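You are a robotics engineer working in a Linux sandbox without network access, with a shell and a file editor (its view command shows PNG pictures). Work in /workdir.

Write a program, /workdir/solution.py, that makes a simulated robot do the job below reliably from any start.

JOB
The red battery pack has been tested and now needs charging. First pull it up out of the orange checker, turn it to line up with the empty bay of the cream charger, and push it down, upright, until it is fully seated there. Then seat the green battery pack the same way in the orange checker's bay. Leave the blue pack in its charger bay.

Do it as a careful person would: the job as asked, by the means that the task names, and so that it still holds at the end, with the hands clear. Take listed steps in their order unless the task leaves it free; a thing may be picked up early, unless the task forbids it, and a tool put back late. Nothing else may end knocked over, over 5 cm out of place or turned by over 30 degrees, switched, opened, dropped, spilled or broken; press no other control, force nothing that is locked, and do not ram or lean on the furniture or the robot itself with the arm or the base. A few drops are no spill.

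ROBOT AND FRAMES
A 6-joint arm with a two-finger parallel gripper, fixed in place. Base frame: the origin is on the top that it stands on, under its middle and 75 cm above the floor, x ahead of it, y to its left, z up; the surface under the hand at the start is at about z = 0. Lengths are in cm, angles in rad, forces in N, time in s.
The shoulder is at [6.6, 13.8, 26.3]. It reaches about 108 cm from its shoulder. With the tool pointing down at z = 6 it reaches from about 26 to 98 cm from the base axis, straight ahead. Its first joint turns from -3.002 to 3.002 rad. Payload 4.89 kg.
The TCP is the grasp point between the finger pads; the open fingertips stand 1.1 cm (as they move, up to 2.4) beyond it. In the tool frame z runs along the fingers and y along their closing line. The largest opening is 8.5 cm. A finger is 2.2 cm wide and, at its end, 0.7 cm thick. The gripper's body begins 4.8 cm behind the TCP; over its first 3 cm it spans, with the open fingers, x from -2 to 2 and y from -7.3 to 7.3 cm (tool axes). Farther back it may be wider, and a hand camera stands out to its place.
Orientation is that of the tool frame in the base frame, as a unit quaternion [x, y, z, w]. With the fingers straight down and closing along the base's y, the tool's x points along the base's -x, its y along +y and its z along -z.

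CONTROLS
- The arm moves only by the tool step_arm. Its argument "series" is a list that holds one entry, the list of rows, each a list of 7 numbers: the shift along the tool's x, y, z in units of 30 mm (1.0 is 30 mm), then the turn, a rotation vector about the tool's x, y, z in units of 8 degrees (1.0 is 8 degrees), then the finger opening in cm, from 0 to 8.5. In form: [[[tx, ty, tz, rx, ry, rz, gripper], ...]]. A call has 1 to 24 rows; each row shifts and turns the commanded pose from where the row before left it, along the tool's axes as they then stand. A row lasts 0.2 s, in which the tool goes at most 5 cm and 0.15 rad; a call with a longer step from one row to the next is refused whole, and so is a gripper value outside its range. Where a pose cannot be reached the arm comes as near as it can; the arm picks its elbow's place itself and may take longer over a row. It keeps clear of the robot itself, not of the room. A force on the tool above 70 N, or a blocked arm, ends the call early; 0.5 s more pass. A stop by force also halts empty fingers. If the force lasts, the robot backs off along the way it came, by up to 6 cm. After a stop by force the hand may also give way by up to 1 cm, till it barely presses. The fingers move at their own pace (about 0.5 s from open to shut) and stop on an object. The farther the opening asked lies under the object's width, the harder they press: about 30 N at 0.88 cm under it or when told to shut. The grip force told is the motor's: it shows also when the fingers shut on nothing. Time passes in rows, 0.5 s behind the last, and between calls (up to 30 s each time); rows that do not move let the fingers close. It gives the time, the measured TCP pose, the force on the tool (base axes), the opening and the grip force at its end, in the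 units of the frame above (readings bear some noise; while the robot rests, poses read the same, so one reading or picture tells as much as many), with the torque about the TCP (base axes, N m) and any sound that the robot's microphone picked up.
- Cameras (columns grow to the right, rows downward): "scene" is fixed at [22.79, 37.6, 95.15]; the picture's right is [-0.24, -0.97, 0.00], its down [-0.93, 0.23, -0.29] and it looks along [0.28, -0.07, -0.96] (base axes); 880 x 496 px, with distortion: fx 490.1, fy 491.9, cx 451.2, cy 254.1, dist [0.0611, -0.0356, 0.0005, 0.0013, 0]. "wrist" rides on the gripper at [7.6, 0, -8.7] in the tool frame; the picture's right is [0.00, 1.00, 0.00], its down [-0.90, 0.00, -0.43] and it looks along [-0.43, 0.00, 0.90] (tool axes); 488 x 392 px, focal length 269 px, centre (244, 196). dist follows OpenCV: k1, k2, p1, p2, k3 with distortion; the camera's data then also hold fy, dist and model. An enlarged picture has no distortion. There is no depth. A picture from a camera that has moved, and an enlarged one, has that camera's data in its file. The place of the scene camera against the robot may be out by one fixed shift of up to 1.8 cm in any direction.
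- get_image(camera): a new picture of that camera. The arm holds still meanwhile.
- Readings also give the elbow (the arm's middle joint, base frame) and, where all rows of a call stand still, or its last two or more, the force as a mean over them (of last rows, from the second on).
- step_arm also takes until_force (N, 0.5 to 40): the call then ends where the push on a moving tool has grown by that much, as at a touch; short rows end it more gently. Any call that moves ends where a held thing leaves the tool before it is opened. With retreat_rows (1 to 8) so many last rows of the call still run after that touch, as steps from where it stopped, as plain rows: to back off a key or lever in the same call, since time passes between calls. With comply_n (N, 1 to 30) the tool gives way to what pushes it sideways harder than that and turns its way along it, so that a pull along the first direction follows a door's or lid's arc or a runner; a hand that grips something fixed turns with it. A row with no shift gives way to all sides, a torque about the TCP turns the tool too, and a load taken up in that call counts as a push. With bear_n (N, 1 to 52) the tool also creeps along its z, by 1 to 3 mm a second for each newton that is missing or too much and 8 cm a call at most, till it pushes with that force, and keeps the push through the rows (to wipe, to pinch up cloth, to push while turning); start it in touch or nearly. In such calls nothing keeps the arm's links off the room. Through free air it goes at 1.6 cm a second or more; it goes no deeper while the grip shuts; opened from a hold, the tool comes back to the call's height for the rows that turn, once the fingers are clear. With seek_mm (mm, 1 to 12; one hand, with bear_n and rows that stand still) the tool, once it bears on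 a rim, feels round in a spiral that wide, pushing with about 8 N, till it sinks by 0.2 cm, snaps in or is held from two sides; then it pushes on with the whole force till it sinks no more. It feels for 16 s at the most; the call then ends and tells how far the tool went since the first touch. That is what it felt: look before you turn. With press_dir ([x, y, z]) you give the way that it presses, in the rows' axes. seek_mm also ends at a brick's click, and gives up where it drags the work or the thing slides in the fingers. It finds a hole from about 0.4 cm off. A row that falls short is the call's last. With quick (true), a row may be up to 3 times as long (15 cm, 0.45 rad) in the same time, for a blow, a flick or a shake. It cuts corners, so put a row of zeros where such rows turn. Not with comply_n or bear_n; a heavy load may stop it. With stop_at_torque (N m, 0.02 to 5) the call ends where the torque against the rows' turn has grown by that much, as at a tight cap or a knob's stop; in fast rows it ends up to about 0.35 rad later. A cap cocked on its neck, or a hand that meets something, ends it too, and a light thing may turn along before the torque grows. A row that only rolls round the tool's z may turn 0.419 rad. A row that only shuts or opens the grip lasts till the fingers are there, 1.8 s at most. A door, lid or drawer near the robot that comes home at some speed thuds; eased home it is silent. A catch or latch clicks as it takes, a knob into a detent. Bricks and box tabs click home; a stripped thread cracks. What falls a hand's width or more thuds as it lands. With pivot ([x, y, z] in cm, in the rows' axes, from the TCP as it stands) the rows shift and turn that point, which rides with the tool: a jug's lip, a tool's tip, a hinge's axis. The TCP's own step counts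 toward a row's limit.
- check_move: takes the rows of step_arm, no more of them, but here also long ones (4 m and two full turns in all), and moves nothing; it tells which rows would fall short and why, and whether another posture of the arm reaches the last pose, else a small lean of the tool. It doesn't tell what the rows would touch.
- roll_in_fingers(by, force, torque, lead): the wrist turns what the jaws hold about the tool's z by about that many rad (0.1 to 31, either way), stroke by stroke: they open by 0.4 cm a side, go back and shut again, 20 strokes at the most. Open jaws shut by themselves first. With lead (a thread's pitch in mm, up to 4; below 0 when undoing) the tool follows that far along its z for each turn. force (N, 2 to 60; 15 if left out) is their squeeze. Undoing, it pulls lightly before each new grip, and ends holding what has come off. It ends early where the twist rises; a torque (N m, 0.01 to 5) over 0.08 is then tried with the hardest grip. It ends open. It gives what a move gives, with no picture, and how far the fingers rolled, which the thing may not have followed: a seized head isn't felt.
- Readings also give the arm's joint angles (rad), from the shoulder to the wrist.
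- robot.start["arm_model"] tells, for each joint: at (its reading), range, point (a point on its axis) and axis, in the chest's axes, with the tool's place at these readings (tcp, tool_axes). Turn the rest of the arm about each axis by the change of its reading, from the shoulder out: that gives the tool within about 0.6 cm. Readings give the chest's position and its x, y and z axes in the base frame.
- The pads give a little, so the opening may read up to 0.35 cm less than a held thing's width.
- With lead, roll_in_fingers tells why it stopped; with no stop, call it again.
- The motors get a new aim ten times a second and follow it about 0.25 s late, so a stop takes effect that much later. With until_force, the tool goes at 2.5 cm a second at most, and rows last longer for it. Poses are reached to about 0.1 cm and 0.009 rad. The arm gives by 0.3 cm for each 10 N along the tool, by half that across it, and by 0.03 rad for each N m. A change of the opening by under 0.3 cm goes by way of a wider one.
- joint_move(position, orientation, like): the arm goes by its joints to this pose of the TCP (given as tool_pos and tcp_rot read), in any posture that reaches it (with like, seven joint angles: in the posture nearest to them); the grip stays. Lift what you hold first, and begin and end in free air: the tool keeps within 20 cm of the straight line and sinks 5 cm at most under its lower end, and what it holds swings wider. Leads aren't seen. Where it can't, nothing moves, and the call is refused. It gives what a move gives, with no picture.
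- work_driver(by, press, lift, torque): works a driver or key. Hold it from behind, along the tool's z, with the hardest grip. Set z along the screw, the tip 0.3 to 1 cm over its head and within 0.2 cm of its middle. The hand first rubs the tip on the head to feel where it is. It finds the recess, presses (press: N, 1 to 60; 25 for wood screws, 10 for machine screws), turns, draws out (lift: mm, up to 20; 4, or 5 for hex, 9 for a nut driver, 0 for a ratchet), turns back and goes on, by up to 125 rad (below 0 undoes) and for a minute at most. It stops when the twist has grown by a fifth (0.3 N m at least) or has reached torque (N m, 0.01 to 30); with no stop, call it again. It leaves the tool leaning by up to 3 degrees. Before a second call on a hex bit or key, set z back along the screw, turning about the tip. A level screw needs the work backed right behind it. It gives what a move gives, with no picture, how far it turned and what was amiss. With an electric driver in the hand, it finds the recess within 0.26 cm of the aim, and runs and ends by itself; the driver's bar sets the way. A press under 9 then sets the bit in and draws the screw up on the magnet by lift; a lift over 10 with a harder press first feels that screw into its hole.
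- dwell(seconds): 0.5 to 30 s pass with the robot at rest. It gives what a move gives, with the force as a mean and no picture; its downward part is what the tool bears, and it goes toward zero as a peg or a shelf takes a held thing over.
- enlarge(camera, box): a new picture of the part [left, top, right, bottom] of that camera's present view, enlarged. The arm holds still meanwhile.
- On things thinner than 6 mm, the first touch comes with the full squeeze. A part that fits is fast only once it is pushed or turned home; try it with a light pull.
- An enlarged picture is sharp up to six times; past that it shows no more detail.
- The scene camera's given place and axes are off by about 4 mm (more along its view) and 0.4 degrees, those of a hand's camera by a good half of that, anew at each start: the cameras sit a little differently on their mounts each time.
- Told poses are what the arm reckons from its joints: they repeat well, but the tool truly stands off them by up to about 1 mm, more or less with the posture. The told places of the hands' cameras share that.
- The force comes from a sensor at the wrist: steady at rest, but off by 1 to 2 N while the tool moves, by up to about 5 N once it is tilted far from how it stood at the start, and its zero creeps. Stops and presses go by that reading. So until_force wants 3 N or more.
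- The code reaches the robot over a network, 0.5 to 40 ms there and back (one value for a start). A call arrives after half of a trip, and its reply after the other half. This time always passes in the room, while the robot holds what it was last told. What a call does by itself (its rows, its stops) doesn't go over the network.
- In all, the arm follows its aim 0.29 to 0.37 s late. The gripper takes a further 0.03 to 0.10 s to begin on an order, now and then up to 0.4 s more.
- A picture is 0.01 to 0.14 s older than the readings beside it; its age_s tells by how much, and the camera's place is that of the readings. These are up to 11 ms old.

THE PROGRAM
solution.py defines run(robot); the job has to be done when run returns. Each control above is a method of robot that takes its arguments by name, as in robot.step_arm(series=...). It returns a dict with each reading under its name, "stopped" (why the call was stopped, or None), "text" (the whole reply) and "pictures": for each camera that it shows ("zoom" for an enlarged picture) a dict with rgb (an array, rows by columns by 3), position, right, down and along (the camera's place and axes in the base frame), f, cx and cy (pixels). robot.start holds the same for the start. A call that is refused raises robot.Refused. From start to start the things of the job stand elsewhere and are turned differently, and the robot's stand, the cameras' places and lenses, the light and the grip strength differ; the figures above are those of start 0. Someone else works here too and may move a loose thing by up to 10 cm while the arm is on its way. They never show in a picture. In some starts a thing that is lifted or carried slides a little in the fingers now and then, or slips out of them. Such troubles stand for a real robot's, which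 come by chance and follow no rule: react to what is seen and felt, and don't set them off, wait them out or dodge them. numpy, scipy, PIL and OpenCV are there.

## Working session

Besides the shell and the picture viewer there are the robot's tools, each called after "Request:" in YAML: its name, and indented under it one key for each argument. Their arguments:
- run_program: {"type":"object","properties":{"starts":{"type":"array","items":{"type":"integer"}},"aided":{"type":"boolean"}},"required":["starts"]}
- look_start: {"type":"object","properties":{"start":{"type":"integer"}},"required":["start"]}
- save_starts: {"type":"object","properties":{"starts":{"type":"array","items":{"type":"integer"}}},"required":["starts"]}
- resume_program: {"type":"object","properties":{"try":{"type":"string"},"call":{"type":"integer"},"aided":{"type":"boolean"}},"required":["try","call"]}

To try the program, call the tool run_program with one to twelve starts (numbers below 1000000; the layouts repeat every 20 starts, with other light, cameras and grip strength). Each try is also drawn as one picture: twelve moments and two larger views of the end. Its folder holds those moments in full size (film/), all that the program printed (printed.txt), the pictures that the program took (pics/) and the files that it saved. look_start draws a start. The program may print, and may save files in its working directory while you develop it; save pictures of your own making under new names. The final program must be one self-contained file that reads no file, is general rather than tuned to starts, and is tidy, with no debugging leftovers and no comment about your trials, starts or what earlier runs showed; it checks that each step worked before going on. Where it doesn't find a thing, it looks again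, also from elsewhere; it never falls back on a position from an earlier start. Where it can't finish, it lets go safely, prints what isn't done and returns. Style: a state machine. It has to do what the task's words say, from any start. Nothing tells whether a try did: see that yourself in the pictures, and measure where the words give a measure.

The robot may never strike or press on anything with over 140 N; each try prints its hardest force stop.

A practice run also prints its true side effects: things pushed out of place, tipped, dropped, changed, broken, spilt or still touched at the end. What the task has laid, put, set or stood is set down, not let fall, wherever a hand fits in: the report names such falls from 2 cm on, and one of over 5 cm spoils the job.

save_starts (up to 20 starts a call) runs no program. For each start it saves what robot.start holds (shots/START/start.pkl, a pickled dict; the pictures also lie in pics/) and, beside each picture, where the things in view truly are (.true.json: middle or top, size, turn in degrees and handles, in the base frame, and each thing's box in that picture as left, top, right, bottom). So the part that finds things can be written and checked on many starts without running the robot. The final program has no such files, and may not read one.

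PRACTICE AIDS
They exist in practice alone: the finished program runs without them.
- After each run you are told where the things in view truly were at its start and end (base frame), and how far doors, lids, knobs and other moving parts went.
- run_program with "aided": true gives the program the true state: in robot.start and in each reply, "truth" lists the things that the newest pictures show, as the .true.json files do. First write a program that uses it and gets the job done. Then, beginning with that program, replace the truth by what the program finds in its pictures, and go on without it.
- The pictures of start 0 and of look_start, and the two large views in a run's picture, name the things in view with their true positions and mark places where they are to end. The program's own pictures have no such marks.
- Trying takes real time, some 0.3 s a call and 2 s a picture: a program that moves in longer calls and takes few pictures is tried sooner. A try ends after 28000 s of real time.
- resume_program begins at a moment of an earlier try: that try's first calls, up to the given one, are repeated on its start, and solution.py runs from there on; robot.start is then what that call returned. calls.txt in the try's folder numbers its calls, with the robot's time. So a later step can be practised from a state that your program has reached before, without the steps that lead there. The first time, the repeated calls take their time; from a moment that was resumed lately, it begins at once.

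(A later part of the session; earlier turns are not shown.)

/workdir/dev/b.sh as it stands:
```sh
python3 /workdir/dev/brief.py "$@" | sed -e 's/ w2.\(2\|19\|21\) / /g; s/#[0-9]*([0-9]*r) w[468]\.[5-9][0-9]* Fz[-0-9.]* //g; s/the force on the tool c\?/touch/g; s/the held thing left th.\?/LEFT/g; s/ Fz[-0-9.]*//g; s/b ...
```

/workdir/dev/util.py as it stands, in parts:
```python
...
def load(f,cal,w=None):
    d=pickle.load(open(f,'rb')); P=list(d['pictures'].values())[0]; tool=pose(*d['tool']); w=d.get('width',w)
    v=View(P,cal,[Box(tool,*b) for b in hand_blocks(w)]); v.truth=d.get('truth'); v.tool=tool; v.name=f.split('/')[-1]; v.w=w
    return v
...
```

```bash
cd /workdir && python3 - <<'E'
import pickle,numpy as np
s=pickle.load(open('shots/1/start.pkl','rb'))
for k,v in s['arm_model'].items(): print(k,v)
print(s['elbow'],s['chest position'],s['joint angles'])
E
sh dev/b.sh 013_start1 | sed 's/ \[[0-9.,-]*,3.6\][-0-9]*\/0//g' | sed -n '3,12p;40,44p' | cut -c1-330; sh dev/b.sh 013_start13 013_start17 013_start7 013_start4| sed 's/ \[[0-9.,-]*,3.6\][-0-9]*\/0//g; s/ at=\[[^]]*\]//; s/bay=False //' | grep -v "^LIFT #[0-9]*([0-9]*r) \(w4.0 \)\?T[^ ]* f[^ ]*:\(1.00\|0.9.\) $" | cut -c1-260
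```

```text
at [0.6716, -0.14451, 0.0, 2.0909, 1.94569, 1.57115, 0.67125]
range [[-2.96706, 2.96706], [-1.65806, 1.95477], [0.0, 0.0], [0.03491, 2.86234], [-1.15192, 4.76475], [-2.96706, 2.96706], [-3.05433, 3.05433]]
point [[6.0, 0.0, 0.0], [-2.59, 10.8, 0.0], [-2.59, 10.8, 0.0], [0.77, -3.26, 42.06], [29.32, 19.43, 27.69], [21.42, 29.37, 27.69], [29.24, 35.59, 17.68]]
axis [[0.0, 0.0, 1.0], [-0.6223, 0.7828, 0.0], [0.0, 0.0, 0.0], [-0.6223, 0.7828, 0.0], [0.6223, -0.7828, 0.0], [-0.7828, -0.6223, 0.0007], [-0.0002, -0.0007, -1.0]]
slides [False, False, False, False, False, False, False]
tcp [29.24, 35.58, 3.47]
tool_axes [[-1.0, -0.0004, 0.0002], [-0.0004, 1.0, -0.0007], [-0.0002, -0.0007, -1.0]]
[0.81, -3.3, 68.4] [-0.01, -0.01, 26.3] [0.672, -0.145, 0.0, 2.091, 1.946, 1.571, 0.672]
FIND_ f40[8.1,74.1,5.2]-0/0:0.96 |PLAN #40 BAY slant=0 at=[0. 0. 1.6] goal=<[28.28 82.04 5.2] -90/0> |Gok 
LIFT #46(8r) T[8.0,74.2,7.2]0/0 f47[8.0,74.1,7.1]-0/0:0.97 
LIFT #48(4r) T[8.0,74.2,8.5]0/0 f49[8.0,74.2,8.5]-0/0:1.00 #50(4r) #51(3r) w3.2 #52(2r) w3.2 |RECOV 
FIND_ T[20.1,66.3,2.9]-58/90 f61[20.1,66.2,2.9]-57/90:0.97 |PLAN #61 bay=False w=4.0 open=6.6 slant=70 at=[0. -1.68 1.56] goal=<[28.13 68.23 3.6] -120/0> |GRASP f63[20.0,66.2,2.7]-58/90:0.77 f65[19.9,66.1,2.7]-58/90:0.40 |RECOV 
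FIND_ f74[20.1,66.2,2.9]-58/90:0.98 |PLAN #74 bay=False w=4.0 open=6.6 slant=70 at=[0. -1.68 1.56] goal=<[28.13 68.22 3.6] -120/0> |GRASP f76[20.0,66.2,2.7]-58/90:0.78 f78[19.9,66.1,2.7]-59/90:0.42 |RECOV 
FIND_ f87[20.1,66.2,2.9]-58/90:0.96 |PLAN #87 bay=False w=4.0 open=6.6 slant=70 at=[-0. -1.68 1.56] goal=<[28.14 68.22 3.6] -120/0> |GRASP f89[20.0,66.2,2.7]-58/90:0.75 f91[19.9,66.1,2.7]-59/90:0.42 |RECOV 
FIND_ f100[20.1,66.2,2.9]-58/90:0.93 |PLAN #100 bay=False w=4.0 open=6.6 slant=70 at=[0. -1.68 1.56] goal=<[28.14 68.24 3.6] -120/0> |GRASP f102[20.0,66.2,2.7]-58/90:0.77 f104[19.9,66.1,2.7]-59/90:0.44 |RECOV 
FIND_ f114[20.1,66.2,2.9]-58/90:0.97 |PLAN #114 bay=False w=4.0 open=6.6 slant=70 at=[-0. -1.68 1.56] goal=<[26.1 72.22 3.6] -120/0> |GRASP f117[20.0,66.2,2.7]-58/90:0.77 f119[19.9,66.1,2.7]-59/90:0.40 |RECOV 
FIND_ f129[20.1,66.2,2.9]-58/90:0.96 |PLAN #129 bay=False w=4.0 open=6.6 slant=70 at=[0. -1.68 1.56] goal=<[26.11 72.22 3.6] -120/0> |GRASP f132[20.0,66.2,2.7]-58/90:0.76 f134[19.8,66.1,2.7]-58/90:0.41 |RECOV 
FIND_ f144[20.1,66.2,2.9]-58/90:0.97 |PLAN #144 bay=False w=4.0 open=6.6 slant=70 at=[-0. -1.68 1.56] goal=<[26.12 72.22 3.6] -120/0> |GRASP f147[20.0,66.2,2.7]-58/90:0.76 f149[19.9,66.1,2.7]-59/90:0.43 |RECOV 
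FIND_ f530[20.1,66.2,2.9]-58/90:0.97 |PLAN #530 bay=False w=4.0 open=6.6 slant=70 at=[0. -1.68 1.56] goal=<[26.13 72.21 3.6] -120/0> |GRASP f533[20.0,66.2,2.7]-58/90:0.77 f535[19.9,66.1,2.7]-58/90:0.42 |RECOV 
FIND_ f545[20.1,66.2,2.9]-58/90:0.97 |PLAN #545 bay=False w=4.0 open=6.6 slant=70 at=[0. -1.68 1.56] goal=<[26.12 72.21 3.6] -120/0> |GRASP f548[20.0,66.2,2.7]-58/90:0.76 f550[19.9,66.1,2.7]-59/90:0.46 |RECOV 
FIND_ f560[20.1,66.2,2.9]-58/90:0.97 |PLAN #560 bay=False w=4.0 open=6.6 slant=70 at=[0. -1.68 1.56] goal=<[26.12 72.23 3.6] -120/0> |GRASP f563[20.0,66.2,2.7]-58/90:0.76 f565[19.9,66.1,2.7]-59/90:0.44 |RECOV 
FIND_ f575[20.1,66.2,2.9]-58/90:0.97 |PLAN #575 bay=False w=4.0 open=6.6 slant=70 at=[0. -1.68 1.56] goal=<[26.1 72.2 3.6] -120/0> |GRASP f578[20.0,66.2,2.7]-58/90:0.79 f580[19.9,66.1,2.7]-58/90:0.42 |RECOV 
FIND_ f590[20.1,66.2,2.9]-58/90:0.97 |PLAN #590 bay=False w=4.0 open=6.6 slant=70 at=[0. -1.68 1.56] goal=<[26.1 72.22 3.6] -120/0> |GRASP f593[20.0,66.2,2.7]-58/90:0.80 f595[19.9,66.1,2.7]-59/90:0.43 |RECOV 
== 013_start13
|FIND_ |CALIB |MEASU |SURVE f29[10.9,60.5,3.6]67/0:0.98 
FIND_ f35[8.1,84.2,5.2]-0/0:0.92 |PLAN #35 BAY slant=10 goal=<[28.25 92.07 5.2] -90/0> |Gok 
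LIFT #42(8r) T[8.0,84.2,8.4]0/0 f43[8.0,84.2,8.4]0/0:1.00 #44(4r) #45(3r) w3.25 #46(2r) w3.25 |RECOV 
FIND_ T[19.9,79.8,1.1]102/90 f55[19.9,79.7,1.1]102/90:0.91 |PLAN #55 w=4.0 open=6.6 slant=90 goal=<[17.89 85.71 1.1] 30/90> |GRASP f58[19.9,79.8,1.1]102/90:0.96 row 21: touch |RECOV 
FIND_ f68[19.9,79.8,1.1]102/90:0.94 |PLAN #68 w=4.0 open=6.6 slant=100 goal=<[19.91 83.76 1.1] 30/90> |GRASP f70[19.9,79.7,1.1]102/90:0.99 row 21: touch |RECOV 
FIND_ f80[19.9,79.8,1.1]102/90:0.92 |PLAN #80 w=4.0 open=5.1 slant=90 goal=<[19.88 83.75 1.1] 30/90> |GRASP f82[19.9,79.7,1.1]102/90:0.99 #83(23r) w5.17 row 21: touch |RECOV 
FIND_ f92[19.9,79.7,1.1]102/90:0.95 |PLAN #92 w=4.0 open=6.6 slant=95 goal=<[19.89 83.74 1.1] 30/90> |GRASP f94[19.9,79.7,1.1]102/90:0.98 row 22: touch |RECOV 
FIND_ f104[19.9,79.7,1.1]102/90:0.98 |PLAN #104 w=4.0 open=6.6 slant=90 goal=<[27.89 81.72 1.1] -10/90> |GRASP f106[19.9,79.7,1.1]102/90:0.99 row 22: touch |RECOV 
FIND_ f116[19.9,79.7,1.2]102/90:0.96 |PLAN #116 w=4.0 open=5.1 slant=100 goal=<[9.87 71.73 1.1] 30/90> |GRASP f118[19.9,79.7,1.1]102/90:1.00 #119(22r) w5.17 row 21: touch |RECOV 
FIND_ f128[19.9,79.8,1.1]102/90:0.95 |PLAN #128 w=4.0 open=6.6 slant=90 goal=<[19.91 83.75 1.1] 30/90> |GRASP f130[19.9,79.7,1.1]102/90:0.99 row 22: touch |RECOV 
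FIND_ f140[19.9,79.8,1.1]102/89:0.93 |PLAN #140 w=4.0 open=5.1 slant=95 goal=<[19.94 83.76 1.1] 30/90> |GRASP f142[19.9,79.7,1.1]102/90:0.99 #143(22r) w5.12 row 20: touch |RECOV 
FIND_ f152[19.9,79.7,1.1]102/89:0.93 |PLAN #152 w=7.2 open=8.5 slant=90 goal=<[19.9 83.73 1.1] 30/90> |Gok 
LIFT #159(11r) w7.21 T[19.9,79.8,5.9]102/90 f160[19.9,79.8,5.9]102/90:1.00 
CARRY #161(24r) w7.21 #162(17r) w7.21 T[19.9,83.7,5.9]30/90 f163[19.9,83.7,6.0]30/90:1.00 |SET_D #164(24r) w7.21 row 22: touch 
FIND_ T[20.0,83.8,1.1]30/90 f174[20.0,83.8,1.1]30/90:1.00 |PLAN #174 w=4.0 open=6.6 slant=65 goal=<[22. 81.76 3.6] 80/0> |Gok 
LIFT #181(11r) w0.0 row 11: LEFT|RECOV 
FIND_ T[20.0,83.0,1.1]18/90 f190[20.0,83.0,1.1]18/90:0.94 |PLAN #190 w=4.0 open=6.6 slant=65 goal=<[28.03 83.02 3.6] 80/0> |Gok 
CARRY #198(16r) w0.0 row 16: LEFT|RECOV 
FIND_ T[29.3,83.4,2.0]-144/90 f207[29.3,83.4,2.0]22/90:1.00 |PLAN #207 w=2.2 open=4.8 slant=95 goal=<[23.3 79.37 2.] -80/90> |Gok 
LIFT #213(11r) T[29.4,83.5,6.8]-57/90 f214[29.3,83.4,6.8]-106/90:0.77 
CARRY #215(17r) w0.0 row 12: LEFT|RECOV 
FIND_ T[26.5,82.6,2.0]-163/90 f225[26.5,82.6,2.0]2/90:1.00 |PLAN #225 w=2.2 open=4.8 slant=90 goal=<[18.48 84.61 2.] -60/90> |Gok 
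CARRY #234(10r) T[18.4,84.7,6.8]137/90 f235[18.5,84.6,6.8]-91/90:0.98 |SET_D #236(24r) row 22: touch 
FIND_ T[18.4,84.6,2.0]-37/90 f246[18.4,84.6,2.0]-114/90:1.00 |PLAN #246 w=2.2 open=4.8 slant=65 goal=<[4.42 70.58 3.6] -160/0> |Gok 
CARRY #254(20r) T[3.9,70.3,8.0]-160/2 f255[3.9,70.3,8.1]-160/2:0.94 |SET_D #256(24r) row 23: touch 
FIND_ T[4.3,70.5,3.6]-160/0 f265[4.4,70.5,3.6]-160/0:0.98 |PLAN #265 BAY slant=10 goal=<[28.25 92.07 5.2] -90/0> |Gok 
CARRY #273(19r) T[28.7,78.9,8.3]-90/0 f274[28.7,78.9,8.3]-90/0:1.00 
CARRY #275(4r) T[28.7,82.7,8.4]-90/0 f276[28.7,82.7,8.4]-90/0:1.00 
INSER #279(4r) T[28.7,82.7,12.4]-90/0 T[28.7,82.8,12.4]-90/0 
CARRY #282(4r) T[28.6,82.8,8.5]-90/0 f283[28.6,82.8,8.5]-90/0:1.00 
INSER #286(4r) T[28.6,82.8,12.4]-90/0 T[28.6,82.9,12.4]-90/0 
CARRY #289(4r) T[28.8,82.8,8.4]-90/0 f290[28.8,82.8,8.4]-90/0:1.00 
INSER T[28.7,82.8,8.4]-90/0 #293(4r) T[28.8,82.8,12.4]-90/0 
CARRY #296(4r) T[28.6,82.8,8.4]-90/0 f297[28.6,82.8,8.4]-90/0:1.00 
INSER #300(4r) T[28.6,82.8,12.4]-90/0 
CARRY #303(4r) T[28.7,82.8,8.5]-90/0 f304[28.7,82.8,8.5]-90/0:1.00 
INSER #307(4r) T[28.7,82.9,12.4]-90/0 
CARRY #310(4r) T[28.7,82.8,8.4]-90/0 f311[28.7,82.8,8.4]-90/0:1.00 
INSER #314(4r) T[28.7,82.8,12.4]-90/0 
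CARRY #317(4r) T[28.7,82.8,8.4]-90/0 f318[28.7,82.8,8.4]-90/0:1.00 
INSER #321(4r) T[28.7,82.8,12.4]-90/0 
CARRY #324(4r) T[28.7,82.8,8.2]-90/1 f325[28.7,82.8,8.2]-90/1:0.98 
INSER #328(4r) T[28.7,82.9,12.2]-90/1 
CARRY #331(4r) T[28.7,82.8,8.4]-90/0 f332[28.7,82.8,8.4]-90/0:0.95 
INSER |PUT_A 
CARRY #333(2r) T[28.3,81.3,8.4]-89/0 f334[28.3,81.2,8.4]-89/0:1.00 
CARRY #335(8r) T[21.7,78.8,8.4]-83/0 f336[21.7,78.8,8.4]-83/0:1.00 
CARRY #337(6r) T[16.7,82.8,8.4]-80/0 f338[16.8,82.7,8.5]-80/1:0.84 |SET_D #339(24r) row 22: touch 
FIND_ T[16.6,82.8,3.6]-80/0 f348[16.6,82.8,3.6]-80/0:0.95 |PLAN #348 BAY slant=10 goal=<[28.23 91.99 5.2] -90/0> |Gok 
CARRY #356(11r) T[28.2,88.2,8.3]-90/0 f357[28.2,88.2,8.3]-90/0:0.89 
CARRY #358(4r) T[28.2,92.0,8.5]-90/0 f359[28.2,92.0,8.5]-90/0:1.00 
INSER #361(21r) row 17: touch T[10.9,60.5,3.6]67/0 f362[28.3,92.2,5.2]-90/0:1.00 |PRESS |CHECK f373[28.3,92.2,5.2]-89/1:0.87 
FIND_ f379[10.9,60.5,3.6]67/0:0.98 |PLAN #379 BAY slant=0 goal=<[8.05 84.17 5.2] -0/0> |Gok 
CARRY #387(16r) w2.28 T[6.8,79.9,4.6]1/14 f388[7.3,80.5,4.2]0/12:0.61 |RECOV #389(24r) w2.28 row 4: touch 
FIND_ T[7.7,79.3,3.6]-1/0 f398[7.8,79.3,3.6]-1/0:0.91 |PLAN #398 BAY slant=0 goal=<[8.75 89.69 5.2] 170/0> |Gok 
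CARRY #406(24r) #407(3r) T[8.4,87.9,8.2]170/0 f408[8.4,88.0,8.2]170/0:0.98 
CARRY #409(3r) T[8.7,89.6,8.4]170/0 f410[8.7,89.6,8.4]170/0:1.00 
INSER 
LIFT #413(2r) f414[8.7,89.6,8.4]170/0:1.00 
CARRY #415(24r) #416(3r) T[10.8,88.2,8.5]3/0 f417[10.8,88.2,8.5]3/0:0.98 
CARRY #418(4r) T[6.9,88.0,8.4]2/0 f419[6.9,88.0,8.4]2/0:1.00 
INSER #421(20r) row 15: touch T f422[7.1,88.1,5.3]2/1:0.62 |PRESS |CHECK f433[7.1,88.1,5.2]2/0:0.85 |FINAL
== 013_start17
|FIND_ |CALIB |MEASU |SURVE f23[34.5,3.8,3.6]79/0:0.93 
FIND_ f29[69.3,-3.0,5.2]-90/0:0.92 |PLAN #29 BAY slant=0 goal=<[77.17 -23.16 5.2] 180/0> |Gok 
LIFT #36(8r) T[69.1,-3.0,8.4]-90/0 f37[69.1,-3.0,8.4]-90/0:1.00 #38(4r) #39(3r) w3.21 #40(2r) w3.21 |RECOV 
FIND_ T[72.6,-11.9,1.1]168/90 f50[72.7,-11.9,1.1]168/90:1.00 |PLAN #50 w=4.0 open=6.6 slant=65 goal=<[66.7 -17.86 3.6] 160/0> |Gok 
LIFT #57(11r) w3.99 T[72.7,-11.8,5.8]168/90 f58[72.7,-11.8,5.9]167/90:1.00 
CARRY #59(14r) w3.99 T[66.7,-17.9,8.5]160/0 f60[66.8,-17.9,8.4]160/0:0.99 |SET_D #61(24r) w3.99 row 20: touch 
FIND_ T[66.7,-17.9,3.6]160/0 f70[66.8,-17.9,3.6]159/0:0.98 |PLAN #70 BAY slant=0 goal=<[77.17 -23.16 5.2] 180/0> |Gok 
CARRY #78(6r) T[68.8,-23.0,8.5]179/0 f79[68.9,-23.0,8.5]179/0:1.00 
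CARRY #80(4r) T[72.7,-23.1,8.3]180/0 f81[72.8,-23.0,8.3]180/0:1.00 
INSER #83(24r) row 10: touch T[73.8,-23.2,7.4]-179/0 f84[73.8,-23.1,7.4]-179/0:1.00 
CARRY #87(2r) T[73.8,-23.3,8.4]-180/0 f88[73.8,-23.3,8.6]-180/0:0.92 
INSER #90(21r) row 7: touch T[73.9,-23.2,7.4]-179/1 f91[73.9,-23.2,7.4]-179/0:1.00 
CARRY #94(2r) T[73.8,-23.3,8.3]-179/0 f95[73.9,-23.3,8.3]-179/0:1.00 
INSER #97(21r) row 7: touch T[73.5,-23.2,7.4]-179/0 f98[73.5,-23.2,7.4]-179/0:1.00 
CARRY #101(2r) T[73.7,-23.2,8.3]-179/0 f102[73.8,-23.1,8.3]-179/0:1.00 
INSER #104(21r) row 7: touch T[74.1,-23.3,7.4]-179/1 f105[74.1,-23.2,7.4]-179/1:1.00 
CARRY #108(2r) T[73.8,-23.2,8.4]-179/0 f109[73.9,-23.2,8.4]-179/0:0.88 
INSER #111(24r) row 11: touch T[74.8,-23.5,7.4]180/0 f112[74.8,-23.4,7.5]180/0:1.00 
LIFT #113(3r) T[74.7,-23.4,8.4]180/0 f114[74.8,-23.4,8.4]180/0:0.89 
CARRY #115(2r) T[74.7,-23.2,8.4]-180/0 f116[74.8,-23.2,8.4]-180/0:0.86 
INSER #118(24r) row 11: touch T[73.8,-23.0,7.4]-180/0 f119[73.9,-22.9,7.4]-180/0:1.00 
CARRY #122(2r) T[73.8,-23.2,8.4]-180/0 f123[73.8,-23.2,8.5]-180/0:0.92 
INSER #125(21r) row 6: touch T[73.8,-23.2,7.4]-179/0 f126[73.8,-23.2,7.4]-179/0:1.00 
CARRY #129(2r) T[74.3,-23.2,8.4]-179/0 f130[74.3,-23.2,8.5]-179/0:0.95 
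INSER #132(20r) row 7: touch T[74.3,-23.2,7.4]-180/1 f133[74.3,-23.2,7.4]-180/1:1.00 
CARRY #136(2r) T[73.8,-23.2,8.4]-179/0 f137[73.9,-23.2,8.4]-179/0:0.86 
INSER |PUT_A 
CARRY #138(3r) T[72.1,-23.2,8.4]-179/0 f139[72.2,-23.2,8.4]-179/0:1.00 
CARRY #140(7r) T[63.8,-23.2,8.3]180/0 f141[63.9,-23.2,8.2]180/0:1.00 |SET_D #142(24r) row 14: touch 
FIND_ T[69.5,-25.0,1.1]-81/90 f151[69.6,-25.0,1.1]-81/90:0.98 |PLAN #151 w=4.0 open=6.6 slant=55 goal=<[67.59 -18.97 3.6] 140/0> |GRASP f153[69.6,-25.0,1.1]-81/90:0.97 row 20: touch |RECOV 
FIND_ f163[69.6,-25.0,1.1]-81/90:0.96 |PLAN #163 w=4.0 open=5.1 slant=55 goal=<[63.6 -12.96 3.6] -160/0> |GRASP f165[69.6,-25.0,1.1]-81/90:0.97 #166(22r) w5.13 row 20: touch |RECOV 
FIND_ f175[69.6,-25.0,1.1]-81/90:0.96 |PLAN #175 w=4.0 open=6.6 slant=90 goal=<[67.63 -16.97 1.1] 30/90> |Gok 
LIFT #182(11r) w3.99 T[69.5,-25.0,5.9]-81/90 f183[69.6,-25.0,5.9]-82/90:0.97 
CARRY #184(16r) w3.99 T[67.7,-17.0,5.9]30/90 f185[67.7,-17.0,6.0]30/89:1.00 |SET_D #186(24r) w3.99 row 21: touch 
FIND_ T[67.6,-17.0,1.1]30/90 f195[67.7,-17.0,1.1]30/90:0.99 |PLAN #195 w=4.0 open=6.6 slant=65 goal=<[55.65 -4.99 3.6] 40/0> |Gok 
LIFT #201(11r) w3.99 T[67.6,-17.0,5.9]30/90 f202[67.6,-17.0,5.9]30/90:1.00 
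CARRY #203(14r) w3.99 T[55.6,-5.0,8.4]40/0 f204[55.7,-5.0,8.4]40/0:0.89 |SET_D #205(24r) w3.99 row 21: touch 
FIND_ T[55.6,-5.0,3.6]40/0 f214[55.6,-5.0,3.6]40/0:0.96 |PLAN #214 BAY slant=0 goal=<[77.09 -23.21 5.2] 180/0> |Gok 
CARRY #222(22r) T[73.3,-23.3,8.4]180/0 f223[73.3,-23.2,8.4]180/0:1.00 
CARRY #224(4r) T[77.1,-23.3,8.3]-180/0 f225[77.1,-23.2,8.4]180/0:0.78 
INSER #227(20r) row 16: touch T[34.4,3.8,3.6]78/0 f228[77.3,-23.2,5.3]-180/0:0.97 |PRESS |CHECK T[34.4,3.8,3.6]78/0 f239[77.3,-23.2,5.2]-180/1:0.95 
FIND_ f245[34.5,3.8,3.6]79/0:0.99 |PLAN #245 BAY slant=0 goal=<[69.26 -2.98 5.2] -90/0> |Gok 
CARRY #253(24r) #254(3r) T[61.6,-1.1,8.4]-90/0 f255[61.6,-1.1,8.4]-90/0:0.98 
CARRY #256(4r) T[61.6,-4.9,8.4]-90/0 f257[61.6,-4.9,8.4]-90/0:0.95 
INSER 
LIFT #260(2r) f261[61.6,-4.9,8.4]-90/0:0.94 
CARRY #262(2r) T[62.6,-5.5,8.4]-90/0 f263[62.6,-5.5,8.4]-90/0:0.97 
CARRY #264(8r) T[69.3,-6.8,8.4]-90/0 f265[69.3,-6.8,8.4]-90/0:0.97 
CARRY #266(4r) T[69.2,-2.8,8.4]-90/0 f267[69.2,-2.8,8.5]-90/0:0.95 
INSER #269(21r) row 16: touch T f270[69.3,-2.9,5.3]-90/0:0.94 |PRESS |CHECK T f280[69.4,-2.9,5.2]-90/1:0.88 |FINAL
== 013_start7
|FIND_ |CALIB |MEASU |SURVE f21[10.7,76.9,3.6]-88/0:0.94 
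FIND_ f27[3.0,79.2,5.2]0/0:0.95 |PLAN #27 BAY slant=0 goal=<[23.23 87.01 5.2] -90/0> |Gok 
LIFT #33(8r) T[3.0,79.1,7.9]1/1 f34[3.0,79.1,7.8]0/1:0.83 
LIFT #35(3r) T[3.0,79.1,8.5]1/1 f36[3.0,79.1,8.5]0/1:0.88 #37(3r) #38(3r) w3.2 #39(2r) w3.2 |RECOV 
FIND_ T[9.8,83.7,1.1]-49/90 [17.7,76.7,1.1]-112/90 f49[9.8,83.6,1.2]-50/90:0.98 |PLAN #49 w=4.0 open=6.6 slant=85 goal=<[21.76 77.63 1.1] -170/90> |Gok 
LIFT #56(11r) w4.0 T[9.8,83.6,5.9]-49/90 [17.7,76.7,1.1]-112/90 f57[9.8,83.6,6.0]-49/90:0.97 
CARRY #58(21r) w4.0 T[21.7,77.6,5.8]-170/90 [17.7,76.7,1.1]-112/90 f59[21.8,77.6,5.7]-170/90:0.91 |SET_D #60(24r) w4.0 row 12: touch 
FIND_ T[24.3,79.9,1.1]-168/90 [17.7,76.7,1.1]-112/90 f69[24.3,79.8,1.1]-168/90:0.97 |PLAN #69 w=4.0 open=6.6 slant=90 goal=<[4.31 65.8 1.1] -170/90> |GRASP f71[24.3,79.8,1.1]-168/90:0.99 row 20: touch |RECOV 
FIND_ f81[24.3,79.8,1.1]-168/90:0.99 |PLAN #81 w=4.0 open=6.6 slant=100 goal=<[4.33 65.8 1.1] -170/90> |GRASP f83[24.3,79.8,1.1]-168/90:0.98 row 21: touch |RECOV 
FIND_ f93[24.3,79.8,1.2]-168/90:0.98 |PLAN #93 w=4.0 open=5.1 slant=90 goal=<[4.34 65.8 1.1] -170/90> |Gok 
LIFT #99(11r) w4.0 T[24.2,79.8,5.9]-168/90 [17.7,76.7,1.1]-112/90 f100[24.3,79.8,5.9]-168/90:0.95 
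CARRY #101(17r) w4.0 T[4.3,65.8,5.5]-170/87 [17.7,76.7,1.1]-112/90 f102[4.4,65.8,5.5]-170/87:0.95 |SET_D #103(24r) w4.0 row 20: touch #104(3r) w5.12 #105(8r) w5.12 
FIND_ T[4.3,66.0,1.1]-170/90 [17.7,76.7,1.1]-112/90 f112[4.3,65.9,1.1]-170/90:0.99 |PLAN #112 w=4.0 open=6.6 slant=65 goal=<[4.31 57.93 3.6] -160/0> |GRASP f114[4.3,65.9,1.1]-170/90:0.98 T[-1.8,60.3,1.1]-171/90 [17.7,76.7,1.1]-112/90 f116[3.9,68.4,1.1]-169/90:
FIND_ f125[-1.7,60.3,1.1]-171/90:0.99 |PLAN #125 w=4.0 open=6.6 slant=65 goal=<[4.26 62.27 3.6] -160/0> |Gok 
LIFT #131(11r) w4.0 T[-1.8,60.3,5.9]-171/90 [17.7,76.7,1.1]-112/90 f132[-1.8,60.3,5.9]-172/90:0.92 
CARRY #133(14r) w0.0 row 12: LEFT|RECOV 
FIND_ T[5.9,61.1,1.1]33/90 [17.7,76.7,1.1]-112/90 f142[6.0,61.0,1.1]33/90:0.99 |PLAN #142 w=4.0 open=6.6 slant=65 goal=<[3.96 57.01 3.6] 40/0> |GRASP f144[6.0,61.0,1.1]33/90:0.97 row 22: touch |RECOV 
FIND_ f154[6.0,61.0,1.2]33/90:0.99 |PLAN #154 w=4.0 open=6.6 slant=70 goal=<[3.96 57. 3.6] 20/0> |GRASP f156[6.0,61.0,1.1]33/90:0.91 row 21: touch |RECOV 
FIND_ f166[6.0,61.0,1.2]33/90:1.00 |PLAN #166 w=4.0 open=5.1 slant=65 goal=<[3.97 57.02 3.6] 40/0> |Gok 
LIFT #172(11r) w4.0 T[5.9,61.0,5.9]33/90 [17.7,76.7,1.1]-112/90 f173[6.0,61.0,5.9]33/90:0.83 
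CARRY #174(14r) w4.0 T[3.9,57.0,8.3]40/0 [17.7,76.7,1.1]-112/90 f175[3.9,57.0,8.3]40/0:0.89 |SET_D #176(24r) w4.0 row 14: touch #177(3r) w5.12 #178(6r) w5.12 
FIND_ T[3.9,57.0,3.6]41/0 [17.7,76.7,1.1]-112/90 f185[4.0,56.9,3.6]41/0:0.94 |PLAN #185 BAY slant=0 goal=<[23.23 87.01 5.2] -90/0> |Gok 
LIFT #191(11r) T[3.9,57.0,8.4]41/0 [17.7,76.7,1.1]-112/90 f192[3.9,56.9,8.4]41/0:0.94 
CARRY #193(22r) T[27.2,78.5,8.4]-90/0 [17.7,76.7,1.1]-112/90 f194[27.3,78.5,8.3]-90/0:0.83 
CARRY #195(4r) T[27.1,82.3,8.5]-90/0 [17.7,76.7,1.1]-112/90 f196[27.2,82.3,8.5]-90/0:0.89 
INSER T[27.2,82.3,8.5]-90/0 [17.7,76.7,1.1]-112/90 #199(4r) T[27.1,82.4,12.5]-90/0 [17.7,76.7,1.1]-112/90 
CARRY #202(7r) T[23.2,83.3,8.4]-90/0 [17.7,76.7,1.1]-112/90 f203[23.3,83.3,8.4]-90/0:0.89 
CARRY #204(4r) T[23.2,87.1,8.4]-89/0 [17.7,76.7,1.1]-112/90 f205[23.2,87.1,8.4]-90/0:0.75 
INSER T[23.2,87.1,8.4]-90/0 [17.7,76.7,1.1]-112/90 #207(20r) row 16: touch T[17.7,76.7,1.1]-112/90 f208[23.3,87.1,5.2]-90/0:0.84 |PRESS |CHECK T[17.7,76.7,1.1]-112/90 f219[23.2,87.1,5.2]-90/1:0.83 
FIND_ f225[17.7,76.7,1.1]-112/90:0.98 |PLAN #225 w=4.0 open=6.6 slant=90 goal=<[11.7 72.65 1.1] -150/90> |Gok 
CARRY #233(7r) w0.0 row 7: LEFT |RECOV 
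FIND_ T[12.0,74.8,2.2]-145/78 f242[12.1,74.8,2.2]-144/78:0.97 |PLAN #242 w=4.0 open=6.6 slant=67 goal=<[22.06 72.81 3.6] -120/0> |Gok 
CARRY #250(13r) w4.08 T[23.5,72.0,6.8]-122/36 f251[22.3,72.7,7.5]-120/24:0.64 |RECOV #252(24r) w4.04 row 8: touch 
FIND_ T[24.4,75.4,1.1]-86/90 f261[24.4,75.4,1.1]-86/90:0.95 |PLAN #261 w=4.0 open=6.6 slant=65 goal=<[4.41 59.41 3.6] -40/0> |GRASP f264[24.5,75.4,1.1]-86/90:0.86 row 21: touch |RECOV 
FIND_ f274[24.4,75.4,1.1]-86/90:0.84 |PLAN #274 w=4.0 open=6.6 slant=70 goal=<[16.43 77.37 3.6] 80/0> |GRASP f276[24.4,75.4,1.1]-86/90:0.85 row 21: touch |RECOV 
FIND_ f286[24.4,75.4,1.1]-86/90:0.90 |PLAN #286 w=4.0 open=5.1 slant=65 goal=<[16.43 77.37 3.6] 80/0> |GRASP f288[24.4,75.4,1.1]-86/90:0.87 #289(22r) w5.12 row 22: touch |RECOV 
FIND_ f298[24.4,75.4,1.1]-86/90:0.91 |PLAN #298 w=4.0 open=6.6 slant=70 goal=<[18.4 73.38 3.6] 80/0> |GRASP f300[24.4,75.4,1.1]-86/90:0.87 row 21: touch |RECOV 
FIND_ f310[24.4,75.4,1.1]-86/90:0.91 |PLAN #310 w=4.0 open=5.1 slant=70 goal=<[16.43 77.37 3.6] 80/0> |GRASP f312[24.4,75.4,1.1]-86/90:0.87 #313(22r) w5.12 row 22: touch |RECOV 
FIND_ f322[24.4,75.4,1.1]-86/90:0.93 |PLAN #322 w=4.0 open=5.1 slant=70 goal=<[18.4 73.39 3.6] 80/0> |GRASP f324[24.4,75.4,1.1]-86/90:0.88 #325(22r) w5.12 row 22: touch |RECOV 
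FIND_ f334[24.4,75.4,1.1]-86/90:0.93 |PLAN #334 w=4.0 open=6.6 slant=85 goal=<[16.43 77.37 1.1] -50/90> |GRASP f337[24.4,75.3,1.1]-86/90:0.92 row 21: touch |RECOV 
FIND_ f347[24.4,75.4,1.1]-86/90:0.93 |PLAN #347 w=4.0 open=6.6 slant=85 goal=<[18.39 73.39 1.1] -50/90> |GRASP f349[24.4,75.3,1.1]-86/90:0.93 row 21: touch |RECOV 
FIND_ f359[24.4,75.4,1.1]-86/90:0.90 |PLAN #359 w=7.2 open=8.5 slant=90 goal=<[18.39 73.39 1.1] -50/90> |Gok 
LIFT #365(11r) w7.21 T[24.4,75.4,5.9]-86/90 f366[24.5,75.4,5.8]-86/90:1.00 
CARRY #367(6r) w7.21 T[18.4,73.4,6.0]-50/90 f368[18.5,73.3,6.1]-50/90:1.00 |SET_D #369(24r) w7.21 row 14: touch 
FIND_ T[17.8,74.8,2.1]-60/82 f378[17.9,74.8,2.2]-60/82:0.92 |PLAN #378 w=4.0 open=6.6 slant=66 goal=<[3.89 58.76 3.6] -40/0> |Gok 
LIFT #385(11r) w0.0 row 11: LEFT|RECOV 
FIND_ T[18.6,75.2,2.1]-40/79 f394[18.6,75.2,2.1]-40/79:0.90 |PLAN #394 w=4.0 open=6.6 slant=69 goal=<[4.64 65.19 3.6] 40/0> |Gok 
CARRY #402(16r) w4.0 T[4.9,64.8,8.0]40/2 f403[5.0,64.8,8.0]40/2:0.78 |SET_D #404(24r) w4.0 row 22: touch 
FIND_ T[4.6,65.2,3.6]40/0 f413[4.6,65.2,3.6]40/0:0.92 |PLAN #413 BAY slant=0 goal=<[3.04 79.16 5.2] 0/0> |Gok 
CARRY #422(9r) T[2.4,75.2,8.5]0/0 f423[2.4,75.2,8.5]-0/0:1.00 
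CARRY #424(4r) T[-1.5,75.1,7.9]0/0 f425[-1.5,75.1,8.0]0/0:0.98 
INSER T[-1.5,75.1,8.0]0/0 #428(4r) T[-1.5,75.2,11.7]0/0 
CARRY #431(4r) T[-1.5,75.1,8.1]0/0 f432[-1.5,75.1,8.3]0/0:0.95 
INSER #435(4r) T[-1.5,75.1,12.1]0/0 
CARRY #438(4r) T[-1.5,75.1,8.2]0/1 f439[-1.6,75.1,8.4]-0/0:0.97 
INSER #442(4r) T[-1.5,75.1,12.2]0/1 
CARRY #445(4r) T[-1.4,75.1,8.1]0/1 f446[-1.6,75.1,8.5]0/0:0.97 
INSER #449(4r) T[-1.4,75.1,12.1]0/1 
CARRY #452(4r) T[-1.3,75.2,8.0]0/1 f453[-1.5,75.2,8.4]0/0:0.95 
INSER #456(4r) T[-1.3,75.2,12.0]0/1 
CARRY #459(4r) T[-1.3,75.1,7.9]0/1 f460[-1.6,75.1,8.4]-0/0:0.94 
INSER #463(4r) T[-1.3,75.1,11.5]0/1 T[-1.4,75.1,11.5]0/1 
CARRY #466(4r) T[-1.2,75.1,7.5]0/1 f467[-1.4,75.1,7.9]0/0:0.94 
INSER #470(4r) T[-1.3,75.1,11.5]0/1 
CARRY #473(4r) T[-1.3,75.1,7.9]0/1 f474[-1.5,75.1,8.4]0/0:0.94 
INSER #477(4r) T[-1.3,75.1,11.9]0/1 
CARRY #480(4r) T[-1.3,75.1,7.9]0/2 f481[-1.4,75.1,8.2]-0/1:0.95 
INSER |PUT_A 
CARRY #482(3r) T[0.1,76.2,7.9]0/1 f483[-0.0,76.2,8.2]-0/1:0.95 
CARRY #484(7r) T[6.7,81.1,7.7]0/1 f485[6.5,81.1,8.2]0/0:0.95 |SET_D #486(24r) row 3: touch 
FIND_ T[12.1,83.1,2.0]-34/90 f495[12.2,83.0,2.0]-46/90:0.99 |PLAN #495 w=2.2 open=4.8 slant=90 goal=<[16.18 77.05 2.] -60/90> |Gok 
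CARRY #503(17r) w0.0 |RECOV 
FIND_ T[16.2,77.5,2.0]34/90 f512[16.2,77.5,2.0]-93/90:0.87 |PLAN #512 w=2.2 open=4.8 slant=65 goal=<[22.2 77.48 3.6] -20/0> |Gok 
LIFT #518(11r) T[16.1,77.5,6.7]-141/90 f519[16.2,77.5,6.7]179/90:0.76 
CARRY #520(15r) T[22.1,77.5,8.4]-20/0 f521[22.1,77.5,8.3]-20/0:0.67 |SET_D #522(24r) row 22: touch 
FIND_ T[22.2,77.5,3.6]-20/0 f531[22.2,77.5,3.6]-20/0:0.98 |PLAN #531 BAY slant=0 goal=<[3.09 79.14 5.2] -0/0> |Gok 
CARRY #539(11r) T[6.9,79.2,8.4]0/0 f540[6.9,79.2,8.6]-0/0:0.91 
CARRY #541(4r) T[3.1,79.1,8.2]0/0 f542[3.1,79.1,8.3]0/1:0.95 
INSER T[3.2,79.1,8.2]0/0 #544(20r) row 15: touch T[3.1,79.2,5.2]0/1 f545[3.0,79.2,5.3]-0/1:1.00 |PRESS |CHECK T f556[3.0,79.2,5.2]-0/0:0.87 |FINAL
== 013_start4
|FIND_ |CALIB |MEASU |SURVE f21[43.9,47.4,3.6]-77/0:0.99 
FIND_ f27[65.3,54.0,5.2]-45/0:0.94 |PLAN #27 BAY slant=5 goal=<[85.09 45.27 5.2] -135/0> |Gok 
LIFT #33(8r) T[65.2,53.9,8.5]-45/0 f34[65.2,54.0,8.4]-45/0:0.98 #35(3r) #36(3r) w3.24 #37(2r) w3.24 |RECOV 
FIND_ T[66.0,52.5,7.4]-52/0 f46[66.1,52.5,7.4]-52/0:0.88 |PLAN #46 BAY slant=5 goal=<[85.09 45.27 5.2] -135/0> |Gok 
CARRY #54(16r) T[74.9,36.2,8.4]-135/0 f55[75.0,36.2,8.4]-135/0:1.00 
CARRY #56(4r) T[77.5,38.8,8.3]-135/0 f57[77.6,38.9,8.3]-135/0:1.00 
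INSER #60(4r) T[77.6,38.8,12.4]-135/1 T[77.6,38.8,12.3]-135/1 
CARRY #63(4r) T[77.6,38.8,8.4]-135/0 f64[77.6,38.9,8.4]-135/0:1.00 
INSER T[77.6,38.8,8.5]-135/0 #67(4r) T[77.6,38.8,12.4]-135/0 
CARRY #70(4r) w0.0 row 4: LEFT |RECOV 
FIND_ T[77.5,38.8,3.6]-135/0 f79[77.6,38.8,3.6]-135/0:0.96 |PLAN #79 BAY slant=5 goal=<[85.19 45.3 5.2] -135/0> |Gok 
CARRY #87(5r) T[82.4,42.6,8.4]-135/0 f88[82.5,42.7,8.4]-135/0:0.98 
CARRY #89(4r) T[85.2,45.2,8.4]-135/0 f90[85.2,45.3,8.4]-135/0:1.00 
INSER #92(20r) row 16: touch T[43.9,47.3,3.6]-77/0 f93[85.1,45.3,5.2]-135/0:0.94 |PRESS |CHECK T[43.9,47.3,3.6]-77/0 f104[85.2,45.3,5.2]-135/1:0.95 
FIND_ f110[44.0,47.4,3.6]-78/0:0.97 |PLAN #110 BAY slant=0 goal=<[65.22 53.97 5.2] -45/0> |Gok 
CARRY #118(13r) T[57.4,56.9,8.4]-45/1 f119[57.5,57.0,8.4]-45/0:1.00 
CARRY #120(4r) T[60.0,54.2,8.4]-45/1 f121[60.1,54.2,8.4]-45/0:0.98 
INSER 
LIFT #124(2r) f125[60.0,54.2,8.4]-45/0:0.98 
CARRY #126(6r) T[62.5,56.6,8.4]-46/0 f127[62.6,56.7,8.5]-45/0:1.00 
CARRY #128(4r) T[65.2,53.9,8.3]-45/1 f129[65.2,53.9,8.3]-45/0:0.98 
INSER #131(20r) row 15: touch T[65.2,54.0,5.2]-45/1 f132[65.2,54.0,5.2]-45/0:1.00 |PRESS |CHECK T f143[65.2,54.0,5.2]-45/0:0.90 |FINAL
```

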